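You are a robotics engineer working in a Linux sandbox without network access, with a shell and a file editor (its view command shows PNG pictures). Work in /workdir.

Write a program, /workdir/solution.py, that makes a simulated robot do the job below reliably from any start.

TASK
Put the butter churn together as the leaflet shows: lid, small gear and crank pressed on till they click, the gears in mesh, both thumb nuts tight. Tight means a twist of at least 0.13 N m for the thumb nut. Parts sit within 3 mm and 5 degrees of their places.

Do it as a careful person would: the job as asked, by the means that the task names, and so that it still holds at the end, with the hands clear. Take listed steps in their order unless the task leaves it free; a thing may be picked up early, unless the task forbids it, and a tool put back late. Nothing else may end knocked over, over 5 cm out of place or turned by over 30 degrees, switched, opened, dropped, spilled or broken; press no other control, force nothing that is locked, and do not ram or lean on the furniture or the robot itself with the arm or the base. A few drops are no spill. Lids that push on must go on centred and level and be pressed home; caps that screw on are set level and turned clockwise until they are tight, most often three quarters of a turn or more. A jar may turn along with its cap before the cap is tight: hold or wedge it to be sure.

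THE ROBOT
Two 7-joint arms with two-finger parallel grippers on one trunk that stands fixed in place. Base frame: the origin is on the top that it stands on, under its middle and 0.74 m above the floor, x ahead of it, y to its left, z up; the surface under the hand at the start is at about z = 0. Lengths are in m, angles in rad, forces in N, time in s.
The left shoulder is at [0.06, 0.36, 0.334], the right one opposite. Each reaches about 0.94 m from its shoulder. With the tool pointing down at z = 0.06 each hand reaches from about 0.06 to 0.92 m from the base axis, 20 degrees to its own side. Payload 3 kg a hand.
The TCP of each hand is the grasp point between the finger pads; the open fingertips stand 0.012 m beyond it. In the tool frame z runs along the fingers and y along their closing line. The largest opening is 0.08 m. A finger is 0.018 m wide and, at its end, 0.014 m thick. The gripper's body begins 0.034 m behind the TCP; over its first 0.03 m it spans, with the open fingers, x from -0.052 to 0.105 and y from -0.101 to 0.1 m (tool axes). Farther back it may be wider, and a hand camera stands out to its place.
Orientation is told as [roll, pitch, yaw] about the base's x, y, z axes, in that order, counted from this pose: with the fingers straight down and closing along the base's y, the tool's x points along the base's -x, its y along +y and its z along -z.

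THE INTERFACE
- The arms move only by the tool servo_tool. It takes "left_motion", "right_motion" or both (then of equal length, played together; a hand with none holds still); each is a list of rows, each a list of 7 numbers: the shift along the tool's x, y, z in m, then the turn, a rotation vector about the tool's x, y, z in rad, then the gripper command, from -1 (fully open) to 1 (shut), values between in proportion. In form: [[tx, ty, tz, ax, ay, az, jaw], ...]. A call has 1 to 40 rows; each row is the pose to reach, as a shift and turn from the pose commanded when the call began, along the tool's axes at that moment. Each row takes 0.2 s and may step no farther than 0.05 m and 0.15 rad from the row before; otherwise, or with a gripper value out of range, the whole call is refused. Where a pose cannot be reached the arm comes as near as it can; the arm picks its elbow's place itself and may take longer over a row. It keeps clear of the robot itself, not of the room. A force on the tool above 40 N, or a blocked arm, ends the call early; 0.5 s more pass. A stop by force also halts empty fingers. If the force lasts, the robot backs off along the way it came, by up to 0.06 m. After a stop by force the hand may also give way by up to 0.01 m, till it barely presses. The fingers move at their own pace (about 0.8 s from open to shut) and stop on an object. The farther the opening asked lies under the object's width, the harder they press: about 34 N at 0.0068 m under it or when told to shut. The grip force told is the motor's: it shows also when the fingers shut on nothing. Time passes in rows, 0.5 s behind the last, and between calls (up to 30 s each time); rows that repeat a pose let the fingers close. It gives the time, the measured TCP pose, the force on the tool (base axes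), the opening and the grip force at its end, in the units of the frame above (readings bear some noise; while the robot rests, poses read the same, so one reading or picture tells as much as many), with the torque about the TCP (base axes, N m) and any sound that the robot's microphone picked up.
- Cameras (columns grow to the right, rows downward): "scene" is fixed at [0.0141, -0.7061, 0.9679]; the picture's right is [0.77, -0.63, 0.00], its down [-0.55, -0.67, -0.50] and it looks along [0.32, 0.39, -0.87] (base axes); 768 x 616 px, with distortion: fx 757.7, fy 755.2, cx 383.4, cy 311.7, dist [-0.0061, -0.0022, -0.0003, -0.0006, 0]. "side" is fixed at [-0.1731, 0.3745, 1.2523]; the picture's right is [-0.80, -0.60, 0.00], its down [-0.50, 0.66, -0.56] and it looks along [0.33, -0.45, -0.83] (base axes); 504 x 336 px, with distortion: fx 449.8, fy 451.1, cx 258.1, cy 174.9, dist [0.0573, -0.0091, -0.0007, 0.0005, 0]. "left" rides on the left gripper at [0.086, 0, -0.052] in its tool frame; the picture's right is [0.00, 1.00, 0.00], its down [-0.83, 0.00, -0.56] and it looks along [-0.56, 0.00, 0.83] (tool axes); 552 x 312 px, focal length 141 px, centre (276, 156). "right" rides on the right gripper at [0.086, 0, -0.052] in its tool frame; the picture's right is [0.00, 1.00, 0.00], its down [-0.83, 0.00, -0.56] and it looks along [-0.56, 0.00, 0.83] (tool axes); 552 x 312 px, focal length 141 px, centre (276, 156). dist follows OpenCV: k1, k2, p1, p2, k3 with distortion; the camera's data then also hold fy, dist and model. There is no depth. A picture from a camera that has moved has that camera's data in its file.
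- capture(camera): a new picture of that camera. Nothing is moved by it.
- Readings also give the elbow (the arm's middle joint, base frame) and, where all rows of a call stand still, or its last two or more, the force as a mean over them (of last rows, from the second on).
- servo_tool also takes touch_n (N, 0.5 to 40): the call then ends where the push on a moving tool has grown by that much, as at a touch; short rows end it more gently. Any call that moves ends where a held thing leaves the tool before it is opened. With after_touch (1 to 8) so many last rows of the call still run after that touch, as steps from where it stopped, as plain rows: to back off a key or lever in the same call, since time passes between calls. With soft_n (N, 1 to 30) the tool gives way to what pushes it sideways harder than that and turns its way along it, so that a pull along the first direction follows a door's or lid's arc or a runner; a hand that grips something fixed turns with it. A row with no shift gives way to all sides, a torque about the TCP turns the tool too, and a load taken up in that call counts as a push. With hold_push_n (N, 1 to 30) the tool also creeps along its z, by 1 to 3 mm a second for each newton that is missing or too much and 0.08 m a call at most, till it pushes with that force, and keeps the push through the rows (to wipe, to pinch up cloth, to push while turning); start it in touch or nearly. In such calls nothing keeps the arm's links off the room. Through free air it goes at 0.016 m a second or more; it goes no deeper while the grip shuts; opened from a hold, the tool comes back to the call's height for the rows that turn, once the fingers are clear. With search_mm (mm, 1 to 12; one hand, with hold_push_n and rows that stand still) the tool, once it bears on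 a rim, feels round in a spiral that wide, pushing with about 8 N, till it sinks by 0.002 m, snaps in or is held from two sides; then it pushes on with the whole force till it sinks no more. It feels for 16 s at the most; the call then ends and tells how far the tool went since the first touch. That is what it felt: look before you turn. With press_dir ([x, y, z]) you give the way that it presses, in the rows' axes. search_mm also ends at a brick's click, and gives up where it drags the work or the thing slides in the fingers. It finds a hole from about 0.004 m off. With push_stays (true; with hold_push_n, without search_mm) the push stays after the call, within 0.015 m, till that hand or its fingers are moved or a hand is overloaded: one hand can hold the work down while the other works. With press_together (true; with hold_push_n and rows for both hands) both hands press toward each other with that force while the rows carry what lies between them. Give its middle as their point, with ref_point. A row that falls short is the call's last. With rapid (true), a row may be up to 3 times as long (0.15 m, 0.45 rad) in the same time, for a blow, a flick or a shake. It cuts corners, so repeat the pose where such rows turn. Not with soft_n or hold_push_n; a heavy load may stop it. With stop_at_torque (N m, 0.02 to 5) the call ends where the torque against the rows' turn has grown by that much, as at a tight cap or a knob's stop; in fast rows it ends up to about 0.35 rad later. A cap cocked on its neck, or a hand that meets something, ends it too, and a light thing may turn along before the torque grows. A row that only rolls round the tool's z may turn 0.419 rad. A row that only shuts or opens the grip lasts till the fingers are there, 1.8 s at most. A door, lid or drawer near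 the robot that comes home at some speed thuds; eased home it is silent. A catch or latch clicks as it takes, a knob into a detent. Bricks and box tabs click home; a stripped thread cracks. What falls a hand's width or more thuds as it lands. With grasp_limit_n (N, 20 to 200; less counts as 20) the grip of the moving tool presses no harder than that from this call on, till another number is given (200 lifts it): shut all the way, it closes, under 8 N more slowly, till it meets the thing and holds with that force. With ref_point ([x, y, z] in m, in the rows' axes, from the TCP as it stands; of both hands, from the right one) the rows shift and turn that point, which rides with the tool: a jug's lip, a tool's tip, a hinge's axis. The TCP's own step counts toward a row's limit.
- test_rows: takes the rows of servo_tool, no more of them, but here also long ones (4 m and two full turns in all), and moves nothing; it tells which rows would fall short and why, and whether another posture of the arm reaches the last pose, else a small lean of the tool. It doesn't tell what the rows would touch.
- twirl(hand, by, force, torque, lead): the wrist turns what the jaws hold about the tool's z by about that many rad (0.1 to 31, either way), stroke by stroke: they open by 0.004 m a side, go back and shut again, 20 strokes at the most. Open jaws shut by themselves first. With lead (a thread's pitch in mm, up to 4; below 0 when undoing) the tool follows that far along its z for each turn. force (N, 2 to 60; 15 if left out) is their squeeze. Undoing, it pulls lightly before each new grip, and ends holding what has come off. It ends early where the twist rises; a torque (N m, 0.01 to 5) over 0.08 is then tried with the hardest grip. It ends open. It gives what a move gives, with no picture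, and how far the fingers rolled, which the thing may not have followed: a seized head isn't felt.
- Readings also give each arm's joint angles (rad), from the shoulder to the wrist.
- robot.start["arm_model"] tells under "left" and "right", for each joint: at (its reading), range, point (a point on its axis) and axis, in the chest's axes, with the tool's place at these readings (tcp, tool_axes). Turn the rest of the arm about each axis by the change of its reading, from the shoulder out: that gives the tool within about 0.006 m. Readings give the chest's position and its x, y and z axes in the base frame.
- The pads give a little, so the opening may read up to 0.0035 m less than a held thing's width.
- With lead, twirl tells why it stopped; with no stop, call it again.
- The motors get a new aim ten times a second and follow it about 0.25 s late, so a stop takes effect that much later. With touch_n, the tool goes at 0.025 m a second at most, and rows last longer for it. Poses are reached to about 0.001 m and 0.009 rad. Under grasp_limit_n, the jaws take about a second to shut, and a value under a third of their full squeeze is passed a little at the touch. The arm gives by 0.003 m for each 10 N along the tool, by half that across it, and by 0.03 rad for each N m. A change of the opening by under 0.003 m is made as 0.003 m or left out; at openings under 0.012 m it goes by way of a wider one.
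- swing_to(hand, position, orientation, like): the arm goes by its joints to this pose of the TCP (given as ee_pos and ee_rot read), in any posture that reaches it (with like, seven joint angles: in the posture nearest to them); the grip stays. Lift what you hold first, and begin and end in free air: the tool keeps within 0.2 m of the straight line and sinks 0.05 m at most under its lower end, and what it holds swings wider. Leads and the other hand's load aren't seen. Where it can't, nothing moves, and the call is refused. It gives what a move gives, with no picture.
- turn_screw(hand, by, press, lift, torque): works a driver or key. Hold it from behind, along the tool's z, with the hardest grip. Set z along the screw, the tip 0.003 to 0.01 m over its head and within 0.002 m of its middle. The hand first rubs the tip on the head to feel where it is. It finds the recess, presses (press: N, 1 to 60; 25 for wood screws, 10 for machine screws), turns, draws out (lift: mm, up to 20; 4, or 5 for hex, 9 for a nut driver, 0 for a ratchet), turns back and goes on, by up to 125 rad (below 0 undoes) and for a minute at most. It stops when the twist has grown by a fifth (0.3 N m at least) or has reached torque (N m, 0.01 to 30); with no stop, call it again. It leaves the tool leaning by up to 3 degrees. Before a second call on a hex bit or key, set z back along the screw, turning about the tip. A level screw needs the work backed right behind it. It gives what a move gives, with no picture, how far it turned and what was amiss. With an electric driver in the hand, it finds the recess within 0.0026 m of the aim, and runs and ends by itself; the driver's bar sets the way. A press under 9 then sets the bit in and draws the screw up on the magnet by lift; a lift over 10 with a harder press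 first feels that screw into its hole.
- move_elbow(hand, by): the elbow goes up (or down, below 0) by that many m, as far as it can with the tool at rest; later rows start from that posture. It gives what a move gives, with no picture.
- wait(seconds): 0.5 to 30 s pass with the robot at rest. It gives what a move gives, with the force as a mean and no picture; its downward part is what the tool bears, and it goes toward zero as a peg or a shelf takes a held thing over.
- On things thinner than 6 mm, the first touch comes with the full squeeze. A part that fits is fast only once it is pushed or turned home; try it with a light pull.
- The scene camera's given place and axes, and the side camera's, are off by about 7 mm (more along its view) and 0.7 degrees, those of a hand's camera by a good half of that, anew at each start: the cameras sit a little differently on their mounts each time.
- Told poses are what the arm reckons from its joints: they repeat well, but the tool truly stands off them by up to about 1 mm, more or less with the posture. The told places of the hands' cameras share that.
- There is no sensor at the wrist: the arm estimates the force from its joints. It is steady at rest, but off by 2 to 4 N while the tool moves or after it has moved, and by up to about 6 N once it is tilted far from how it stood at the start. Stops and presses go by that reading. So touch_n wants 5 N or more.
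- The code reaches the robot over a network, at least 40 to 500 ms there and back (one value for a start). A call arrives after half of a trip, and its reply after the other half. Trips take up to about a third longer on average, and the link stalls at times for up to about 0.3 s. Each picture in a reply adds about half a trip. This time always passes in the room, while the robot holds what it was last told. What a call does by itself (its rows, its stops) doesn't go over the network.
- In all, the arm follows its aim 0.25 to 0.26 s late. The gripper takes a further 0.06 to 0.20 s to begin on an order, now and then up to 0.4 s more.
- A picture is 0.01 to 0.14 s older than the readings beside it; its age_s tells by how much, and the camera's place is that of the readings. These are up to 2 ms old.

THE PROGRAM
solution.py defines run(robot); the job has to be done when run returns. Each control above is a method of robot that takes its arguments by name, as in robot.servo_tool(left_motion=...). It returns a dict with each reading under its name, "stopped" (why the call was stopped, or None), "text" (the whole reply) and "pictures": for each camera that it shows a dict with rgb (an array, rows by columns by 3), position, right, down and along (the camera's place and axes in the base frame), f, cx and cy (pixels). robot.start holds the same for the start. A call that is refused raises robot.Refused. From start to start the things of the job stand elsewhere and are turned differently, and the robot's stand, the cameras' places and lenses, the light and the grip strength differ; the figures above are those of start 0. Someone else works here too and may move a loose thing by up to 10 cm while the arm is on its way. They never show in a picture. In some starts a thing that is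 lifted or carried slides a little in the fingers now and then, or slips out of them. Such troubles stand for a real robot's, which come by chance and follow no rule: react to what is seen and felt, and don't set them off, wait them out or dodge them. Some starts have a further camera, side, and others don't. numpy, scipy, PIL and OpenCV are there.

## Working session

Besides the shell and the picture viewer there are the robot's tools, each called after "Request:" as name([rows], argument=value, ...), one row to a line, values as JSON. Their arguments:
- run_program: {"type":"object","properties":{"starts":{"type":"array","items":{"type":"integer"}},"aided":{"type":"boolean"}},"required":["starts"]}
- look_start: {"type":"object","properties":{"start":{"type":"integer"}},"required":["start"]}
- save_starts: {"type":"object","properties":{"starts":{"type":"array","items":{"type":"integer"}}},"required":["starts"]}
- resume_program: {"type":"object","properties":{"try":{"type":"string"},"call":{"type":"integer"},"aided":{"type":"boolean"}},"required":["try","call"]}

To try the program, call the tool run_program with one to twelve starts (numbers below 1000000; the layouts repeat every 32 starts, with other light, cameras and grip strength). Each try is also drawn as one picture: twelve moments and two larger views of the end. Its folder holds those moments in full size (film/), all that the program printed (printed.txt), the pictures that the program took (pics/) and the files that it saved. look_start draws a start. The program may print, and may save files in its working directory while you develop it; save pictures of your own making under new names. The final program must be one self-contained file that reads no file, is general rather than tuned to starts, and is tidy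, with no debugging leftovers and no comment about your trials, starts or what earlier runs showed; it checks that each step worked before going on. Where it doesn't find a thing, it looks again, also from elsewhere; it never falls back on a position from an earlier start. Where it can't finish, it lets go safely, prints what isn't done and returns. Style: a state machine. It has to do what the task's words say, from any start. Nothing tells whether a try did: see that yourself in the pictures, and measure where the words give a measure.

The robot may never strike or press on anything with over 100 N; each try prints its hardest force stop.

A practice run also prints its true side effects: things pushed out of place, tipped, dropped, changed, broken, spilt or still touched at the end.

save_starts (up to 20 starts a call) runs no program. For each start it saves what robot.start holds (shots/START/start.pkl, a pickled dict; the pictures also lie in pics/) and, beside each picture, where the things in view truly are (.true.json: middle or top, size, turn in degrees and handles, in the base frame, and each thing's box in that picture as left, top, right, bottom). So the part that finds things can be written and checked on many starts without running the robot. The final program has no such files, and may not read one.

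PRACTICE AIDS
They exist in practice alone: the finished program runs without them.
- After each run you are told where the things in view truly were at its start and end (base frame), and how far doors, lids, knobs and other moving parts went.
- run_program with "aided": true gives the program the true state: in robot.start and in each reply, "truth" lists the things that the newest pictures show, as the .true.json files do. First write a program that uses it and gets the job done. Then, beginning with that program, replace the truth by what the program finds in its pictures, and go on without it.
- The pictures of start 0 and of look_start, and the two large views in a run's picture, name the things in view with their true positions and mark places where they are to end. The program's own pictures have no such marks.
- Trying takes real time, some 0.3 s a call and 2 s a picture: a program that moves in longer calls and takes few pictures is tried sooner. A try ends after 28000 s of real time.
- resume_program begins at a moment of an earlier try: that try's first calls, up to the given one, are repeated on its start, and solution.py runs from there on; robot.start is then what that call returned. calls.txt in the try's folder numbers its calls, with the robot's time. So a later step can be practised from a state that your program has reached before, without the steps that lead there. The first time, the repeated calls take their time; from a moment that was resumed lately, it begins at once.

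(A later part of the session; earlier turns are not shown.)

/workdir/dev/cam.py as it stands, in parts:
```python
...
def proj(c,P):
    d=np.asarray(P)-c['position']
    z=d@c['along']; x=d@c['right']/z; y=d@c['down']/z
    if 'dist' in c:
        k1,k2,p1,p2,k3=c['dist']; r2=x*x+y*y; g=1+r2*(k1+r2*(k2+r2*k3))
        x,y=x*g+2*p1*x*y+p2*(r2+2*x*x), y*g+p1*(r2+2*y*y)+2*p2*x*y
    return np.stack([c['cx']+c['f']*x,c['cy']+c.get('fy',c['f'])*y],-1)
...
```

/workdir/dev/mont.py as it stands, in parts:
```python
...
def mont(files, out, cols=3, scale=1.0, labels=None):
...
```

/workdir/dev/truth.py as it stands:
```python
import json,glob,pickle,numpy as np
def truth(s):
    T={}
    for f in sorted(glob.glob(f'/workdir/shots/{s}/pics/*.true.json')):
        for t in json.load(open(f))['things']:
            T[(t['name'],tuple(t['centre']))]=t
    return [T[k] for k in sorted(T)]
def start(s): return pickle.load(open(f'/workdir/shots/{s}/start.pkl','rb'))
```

```bash
cd /workdir; cat > dev/t1.py <<'E'
import sys; sys.path.insert(0,'/workdir/dev')
from truth import *; from mont import mont
import numpy as np
ims=[];lab=[]
for s in range(32):
    st=start(s); T=truth(s)
    lf=[t for t in T if 'leaflet' in t['name']]
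    print(s,np.round(st['left_ee_pos'],2),np.round(st['left_ee_rot'],1),np.round(st['right_ee_pos'],2),np.round(st['right_ee_rot'],1),list(st['pictures']),[(t['centre'][:2],t['yaw']) for t in lf], len(T))
    if 'side' in st['pictures'] and len(ims)<12: ims.append(st['pictures']['side']['rgb'][:,:,::-1].copy()); lab.append(str(s))
mont(ims,'dev/m.png',4,1,lab)
E
python3 dev/t1.py
```

```text
0 [ 0.64 -0.06  0.3 ] [0. 0. 0.] [ 0.45 -0.47  0.39] [ 0. -0. -0.] ['scene', 'right', 'left', 'side'] [([0.686, -0.265], -89.0)] 12
1 [ 0.56 -0.01  0.3 ] [0. 0. 0.] [ 0.45 -0.5   0.3 ] [0. 0. 0.] ['scene', 'right', 'left', 'side'] [([0.518, 0.101], -47.0)] 12
2 [ 0.49 -0.    0.37] [0. 0. 0.] [ 0.3  -0.43  0.33] [0. 0. 0.] ['scene', 'right', 'left', 'side'] [([0.677, -0.182], -90.0)] 12
3 [ 0.55 -0.01  0.37] [0. 0. 0.] [ 0.37 -0.51  0.34] [ 0. -0.  0.] ['scene', 'right', 'left', 'side'] [([0.506, 0.12], -44.0)] 12
4 [ 0.59 -0.03  0.28] [0. 0. 0.] [ 0.37 -0.53  0.29] [0. 0. 0.] ['scene', 'right', 'left', 'side'] [([0.679, -0.202], -88.0)] 12
5 [0.54 0.25 0.29] [0. 0. 0.] [ 0.54 -0.24  0.36] [ 0.  0. -0.] ['scene', 'right', 'left', 'side'] [([0.668, 0.061], -91.0)] 12
6 [0.6  0.02 0.3 ] [0. 0. 0.] [ 0.48 -0.49  0.33] [0. 0. 0.] ['scene', 'right', 'left', 'side'] [([0.648, -0.047], -90.0)] 12
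7 [ 0.62 -0.06  0.32] [0. 0. 0.] [ 0.45 -0.46  0.31] [0. 0. 0.] ['scene', 'right', 'left', 'side'] [([0.561, -0.01], -44.0)] 12
8 [ 0.48 -0.01  0.31] [ 0. -0. -0.] [ 0.38 -0.47  0.33] [ 0. -0.  0.] ['scene', 'right', 'left', 'side'] [([0.626, -0.139], -88.0)] 12
9 [ 0.48 -0.07  0.37] [0. 0. 0.] [ 0.32 -0.47  0.33] [0. 0. 0.] ['scene', 'right', 'left', 'side'] [([0.663, -0.216], -89.0)] 12
10 [ 0.48 -0.07  0.37] [0. 0. 0.] [ 0.47 -0.51  0.29] [0. 0. 0.] ['scene', 'right', 'left', 'side'] [([0.692, -0.154], -89.0)] 12
11 [ 0.55 -0.09  0.34] [0. 0. 0.] [ 0.43 -0.5   0.32] [0. 0. 0.] ['scene', 'right', 'left', 'side'] [([0.656, -0.246], -87.0)] 12
12 [0.57 0.21 0.36] [0. 0. 0.] [ 0.47 -0.28  0.36] [ 0.  0. -0.] ['scene', 'right', 'left', 'side'] [([0.629, 0.085], -89.0)] 12
13 [ 0.48 -0.02  0.3 ] [ 0. -0.  0.] [ 0.37 -0.48  0.3 ] [0. 0. 0.] ['scene', 'right', 'left', 'side'] [([0.575, 0.039], -45.0)] 12
14 [ 0.56 -0.05  0.33] [0. 0. 0.] [ 0.39 -0.53  0.3 ] [0. 0. 0.] ['scene', 'right', 'left', 'side'] [([0.695, -0.255], -90.0)] 12
15 [ 0.56 -0.05  0.3 ] [ 0. -0.  0.] [ 0.42 -0.54  0.39] [0. 0. 0.] ['scene', 'right', 'left', 'side'] [([0.642, -0.149], -90.0)] 12
16 [ 0.48 -0.05  0.38] [-0.  0.  0.] [ 0.43 -0.51  0.33] [0. 0. 0.] ['scene', 'right', 'left', 'side'] [([0.692, -0.182], -90.0)] 12
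17 [ 0.57 -0.02  0.31] [0. 0. 0.] [ 0.31 -0.41  0.35] [0. 0. 0.] ['scene', 'right', 'left', 'side'] [([0.613, -0.276], -91.0)] 12
18 [ 0.48 -0.09  0.36] [-0. -0.  0.] [ 0.32 -0.46  0.36] [0. 0. 0.] ['scene', 'right', 'left', 'side'] [([0.586, 0.021], -45.0)] 12
19 [0.53 0.19 0.28] [ 0. -0.  0.] [ 0.49 -0.23  0.3 ] [0. 0. 0.] ['scene', 'right', 'left', 'side'] [([0.613, -0.022], -88.0)] 12
20 [ 0.48 -0.04  0.36] [0. 0. 0.] [ 0.49 -0.46  0.28] [ 0.  0. -0.] ['scene', 'right', 'left', 'side'] [([0.5, 0.095], -43.0)] 12
21 [ 0.56 -0.07  0.32] [0. 0. 0.] [ 0.37 -0.44  0.3 ] [0. 0. 0.] ['scene', 'right', 'left', 'side'] [([0.549, 0.067], -42.0)] 12
22 [ 0.59 -0.05  0.3 ] [ 0.  0. -0.] [ 0.44 -0.53  0.39] [0. 0. 0.] ['scene', 'right', 'left', 'side'] [([0.629, -0.03], -39.0)] 12
23 [ 0.59 -0.01  0.32] [0. 0. 0.] [ 0.42 -0.38  0.3 ] [-0.  0.  0.] ['scene', 'right', 'left', 'side'] [([0.686, -0.102], -87.0)] 12
24 [ 0.54 -0.07  0.38] [0. 0. 0.] [ 0.39 -0.54  0.28] [0. 0. 0.] ['scene', 'right', 'left', 'side'] [([0.679, -0.181], -90.0)] 12
25 [ 0.57 -0.01  0.36] [ 0. -0.  0.] [ 0.36 -0.37  0.35] [0. 0. 0.] ['scene', 'right', 'left', 'side'] [([0.683, -0.229], -90.0)] 12
26 [ 0.53 -0.03  0.3 ] [0. 0. 0.] [ 0.38 -0.57  0.3 ] [0. 0. 0.] ['scene', 'right', 'left', 'side'] [([0.651, -0.037], -44.0)] 12
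27 [ 0.48 -0.03  0.32] [ 0. -0.  0.] [ 0.41 -0.5   0.35] [ 0.  0. -0.] ['scene', 'right', 'left', 'side'] [([0.682, -0.296], -89.0)] 12
28 [0.54 0.26 0.32] [0. 0. 0.] [ 0.62 -0.23  0.36] [0. 0. 0.] ['scene', 'right', 'left', 'side'] [([0.643, -0.007], -89.0)] 12
29 [ 0.55 -0.1   0.37] [0. 0. 0.] [ 0.37 -0.53  0.33] [0. 0. 0.] ['scene', 'right', 'left', 'side'] [([0.608, 0.012], -44.0)] 12
30 [ 0.55 -0.1   0.34] [0. 0. 0.] [ 0.42 -0.53  0.31] [0. 0. 0.] ['scene', 'right', 'left', 'side'] [([0.613, -0.005], -48.0)] 12
31 [ 0.55 -0.02  0.37] [ 0. -0.  0.] [ 0.36 -0.5   0.37] [0. 0. 0.] ['scene', 'right', 'left', 'side'] [([0.68, -0.262], -91.0)] 12
```

View /workdir/dev/m.png

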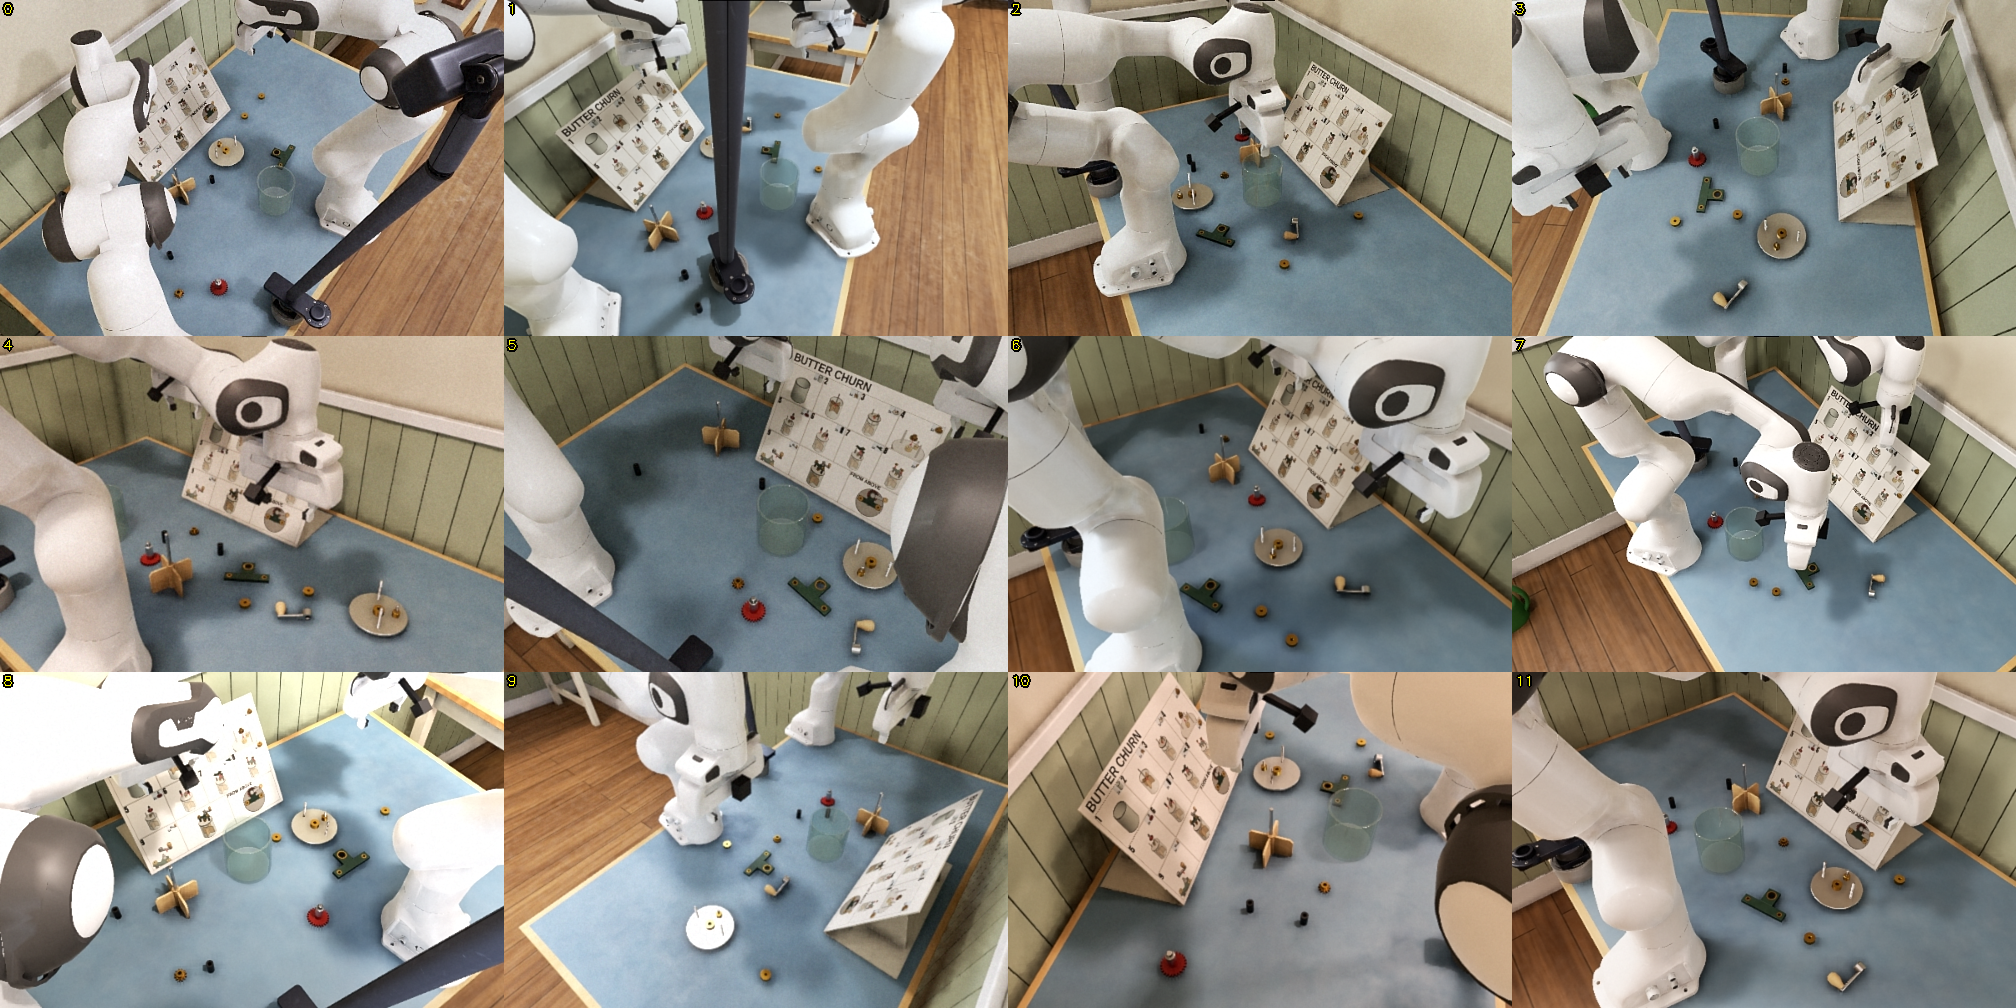

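```bash
mkdir -p /workdir/src; cd /workdir; cat > dev/kin.py <<'E'
import numpy as np
from scipy.spatial.transform import Rotation as Rot
def skew(a): return np.array([[0,-a[2],a[1]],[a[2],0,-a[0]],[-a[1],a[0],0.]])
class Chain:
    def __init__(s,model,chest):
        s.at=np.array(model['at']); s.axis=np.array(model['axis']); s.axis/=np.linalg.norm(s.axis,axis=1)[:,None]
        s.point=np.array(model['point'])+chest; s.tcp=np.array(model['tcp'])+chest
        s.R=Rot.from_matrix(np.array(model['tool_axes']).T).as_matrix(); s.low,s.high=np.array(model['range']).T
        s.K=np.array([skew(a) for a in s.axis]); s.K2=s.K@s.K
    def links(s,q):
        d=np.atleast_2d(q)-s.at; n=len(d)
        R=np.tile(np.eye(3),(n,1,1)); t=np.zeros((n,3)); Rs=[];ts=[]
        for i in range(7):
            J=np.eye(3)+np.sin(d[:,i,None,None])*s.K[i]+(1-np.cos(d[:,i,None,None]))*s.K2[i]
            t=t+np.einsum('nij,nj->ni',R,s.point[i]-J@s.point[i]); R=R@J; Rs.append(R); ts.append(t)
        return np.stack(Rs,1),np.stack(ts,1)
    def tool(s,q):
        R,t=s.links(q); return R[:,6]@s.tcp+t[:,6],R[:,6]@s.R
    def joints(s,q):
        R,t=s.links(q); return np.einsum('nkij,kj->nki',R,s.point)+t,np.einsum('nkij,kj->nki',R,s.axis)
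E
cat > dev/t2.py <<'E'
import sys; sys.path.insert(0,'/workdir/dev')
from truth import *; from mont import mont; from cam import proj; from kin import *
import numpy as np, cv2
np.set_printoptions(precision=4,suppress=True)
st=start(28); c=Chain(st['arm_model']['left'],np.array(st['chest position']))
for q,p in (([1.087,-0.099,0.098,2.578,0.014,0.665,-0.047],[0.226,-0.0471,0.1974]),([-1.494,1.295,1.187,2.812,-2.855,0.853,-1.635],[0.4461,0.207,0.1014]),([1.358,-0.105,-0.175,2.58,-0.033,0.665,-3.33],[.2254,-.0471,.1984])):
    print(c.tool(q)[0][0]-p)
print(c.joints([0,0,0,0,0,np.pi,0])[0],c.joints([0,0,0,0,0,np.pi,0])[1])
def spheres(c,q):
    P,A=c.joints(q); P,A=P[0],A[0]; p,R=c.tool(q); p,R=p[0],R[0]
    S=[]
    def line(a,b,r,n): S.extend([(a+(b-a)*t,r) for t in np.linspace(0,1,n)])
    line(P[1]-0.07*A[1],P[1]+0.07*A[1],0.062,3)
    line(P[1],P[2],0.062,5)
    line(P[3]-0.06*A[3],P[3]+0.06*A[3],0.06,3)
    f=P[4]-0.384*A[4]*np.sign((P[4]-P[3])@A[4])
    line(f+(P[4]-f)*0.2,f+(P[4]-f)*0.45,0.062,3)
    line(f+(P[4]-f)*0.6+0.06*A[5],P[4]+0.075*A[5],0.05,4)
    line(P[4],P[4]+0.07*A[5],0.058,2)
    line(P[6]-0.04*R[:,2],P[6]+0.075*R[:,2],0.05,3)
    T=lambda *v:p+R@np.array(v)
    line(T(0,-0.078,-0.06),T(0,0.078,-0.06),0.026,5)
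    line(T(0,-0.075,-0.078),T(0,0.075,-0.078),0.028,5)
    S.append((T(0.086,0,-0.052),0.02)); S.append((T(0.095,0,-0.065),0.025))
    return S
ims=[]
for s in (2,9,6,0):
    st=start(s)
    for cam in ('side','scene'):
        c=st['pictures'][cam]; c={k:(np.array(v) if isinstance(v,list) else v) for k,v in c.items()}; k=1.8 if cam=='side' else 1.1
        im=cv2.resize(c['rgb'][:,:,::-1],None,fx=k,fy=k)
        for n in ('left','right'):
            ch=Chain(st['arm_model'][n],np.array(st['chest position']))
            for p,r in spheres(ch,st[n+'_joint angles']):
                z=(p-c['position'])@c['along']
                if z>0.15: cv2.circle(im,tuple((proj(c,p)*k).astype(int)),int(r*c['f']/z*k),(0,0,255),1)
        ims.append(im)
mont(ims[:6],'dev/m.png',2,1)
E
python3 dev/t2.py
```

```text
[ 0.0002 -0.0001 -0.0003]
[ 0.0005 -0.0002 -0.0002]
[-0.     -0.0001  0.    ]
[[[0.0601 0.3598 0.3339]
  [0.0601 0.3598 0.3339]
  [0.0601 0.3598 0.6499]
  [0.1426 0.3598 0.6499]
  [0.0601 0.3599 1.0339]
  [0.0601 0.3599 1.0339]
  [0.1481 0.3598 0.9269]]] [[[ 0.      0.     -1.    ]
  [-0.      1.      0.    ]
  [-0.     -0.     -1.    ]
  [-0.0001  1.     -0.0001]
  [-0.0001 -0.0001 -1.    ]
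  [-0.0001  1.     -0.0001]
  [-0.      0.      1.    ]]]
```

View /workdir/dev/m.png

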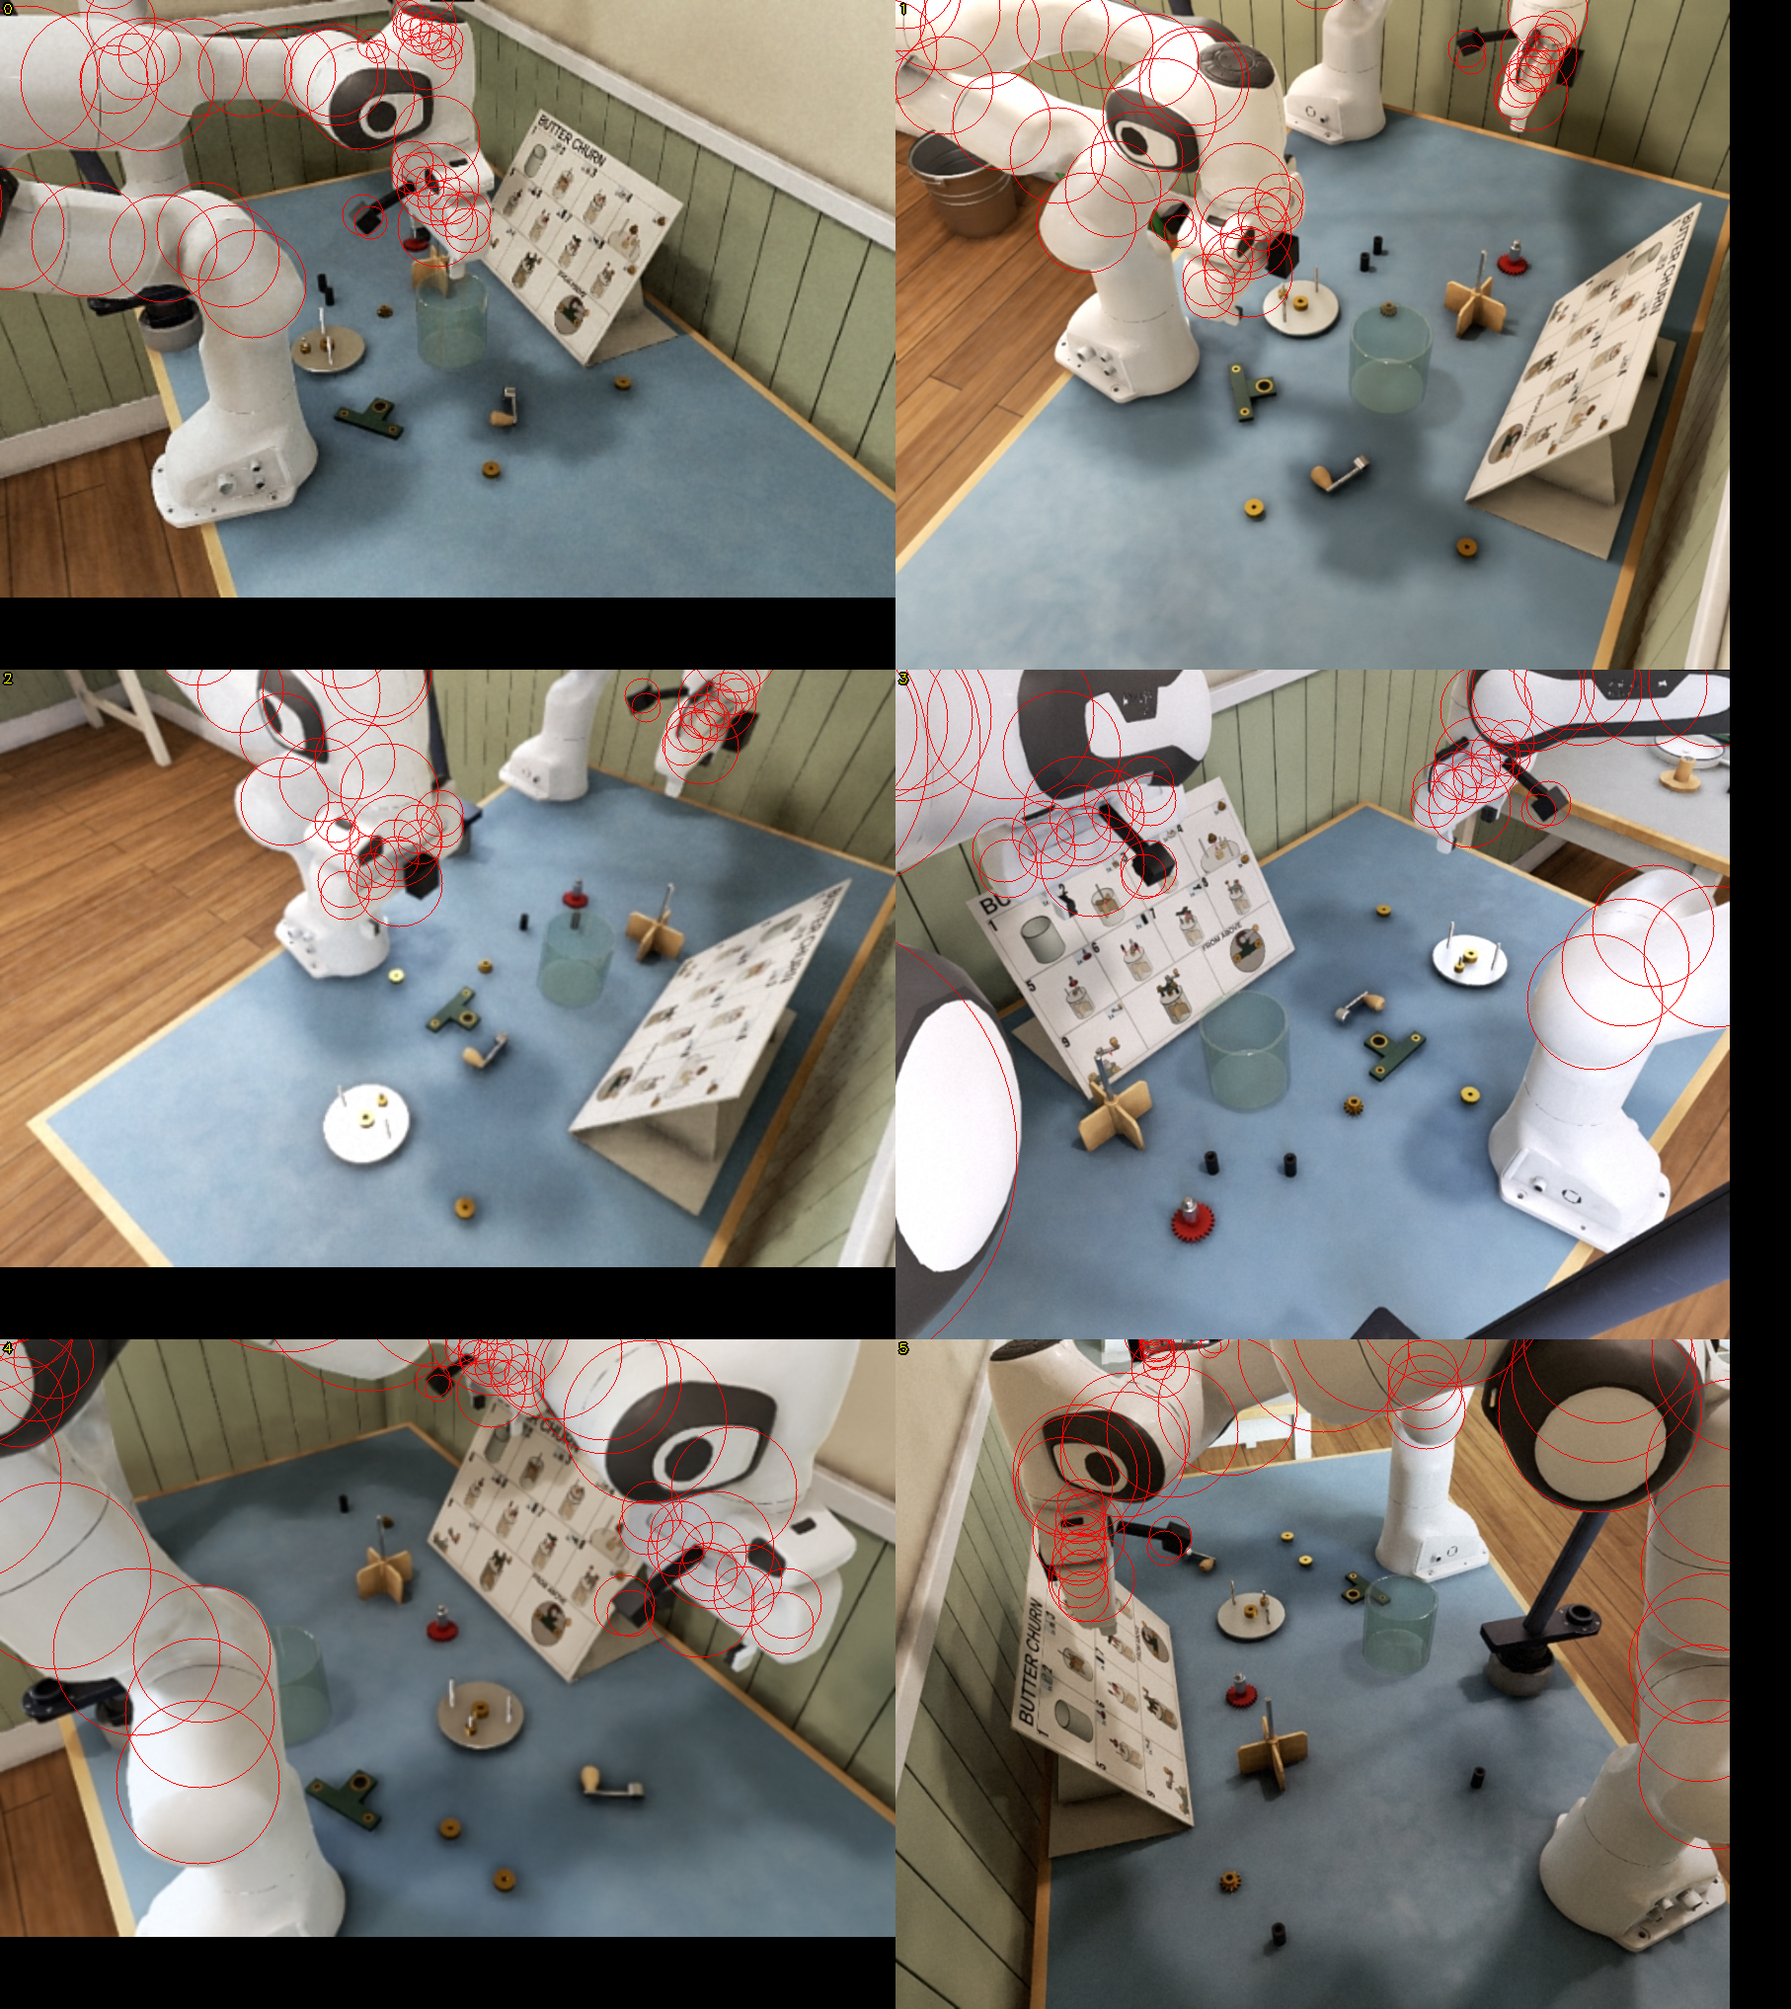

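```bash
cd /workdir; cat > dev/t3.py <<'E'
import sys; sys.path.insert(0,'/workdir/dev')
from truth import *; from mont import mont; from cam import proj
import numpy as np, cv2
ims=[]
pts={'a':[(0,0,0),(0,0,0.03),(0,0,0.08)],}
for s,cam in ((0,'side'),(1,'side'),(3,'side'),(0,'left'),(6,'scene'),(28,'left')):
    st=start(s); c=st['pictures'][cam]; c={k:(np.array(v) if isinstance(v,list) else v) for k,v in c.items()}; k=900/c['rgb'].shape[1]
    im=cv2.resize(c['rgb'][:,:,::-1],None,fx=k,fy=k); im=(255*(im/255.)**0.6).astype(np.uint8)
    def L(a,b,col):
        if min((np.array(p)-c['position'])@c['along'] for p in (a,b))>0.05: cv2.line(im,tuple((proj(c,np.array(a,float))*k).astype(int)),tuple((proj(c,np.array(b,float))*k).astype(int)),col,1)
    for x in np.arange(-0.3,0.11,0.1):
        for z in np.arange(0,1.0,0.1): L((x,0,z),(x,0,z+0.1),(0,0,255) if abs(x)<0.01 else (0,255,255))
    for z in np.arange(0,1.01,0.1): L((-0.3,0,z),(0.1,0,z),(0,255,0))
    ims.append(im)
mont(ims,'dev/m.png',2,1)
E
python3 dev/t3.py
```

```text
(no output)
```

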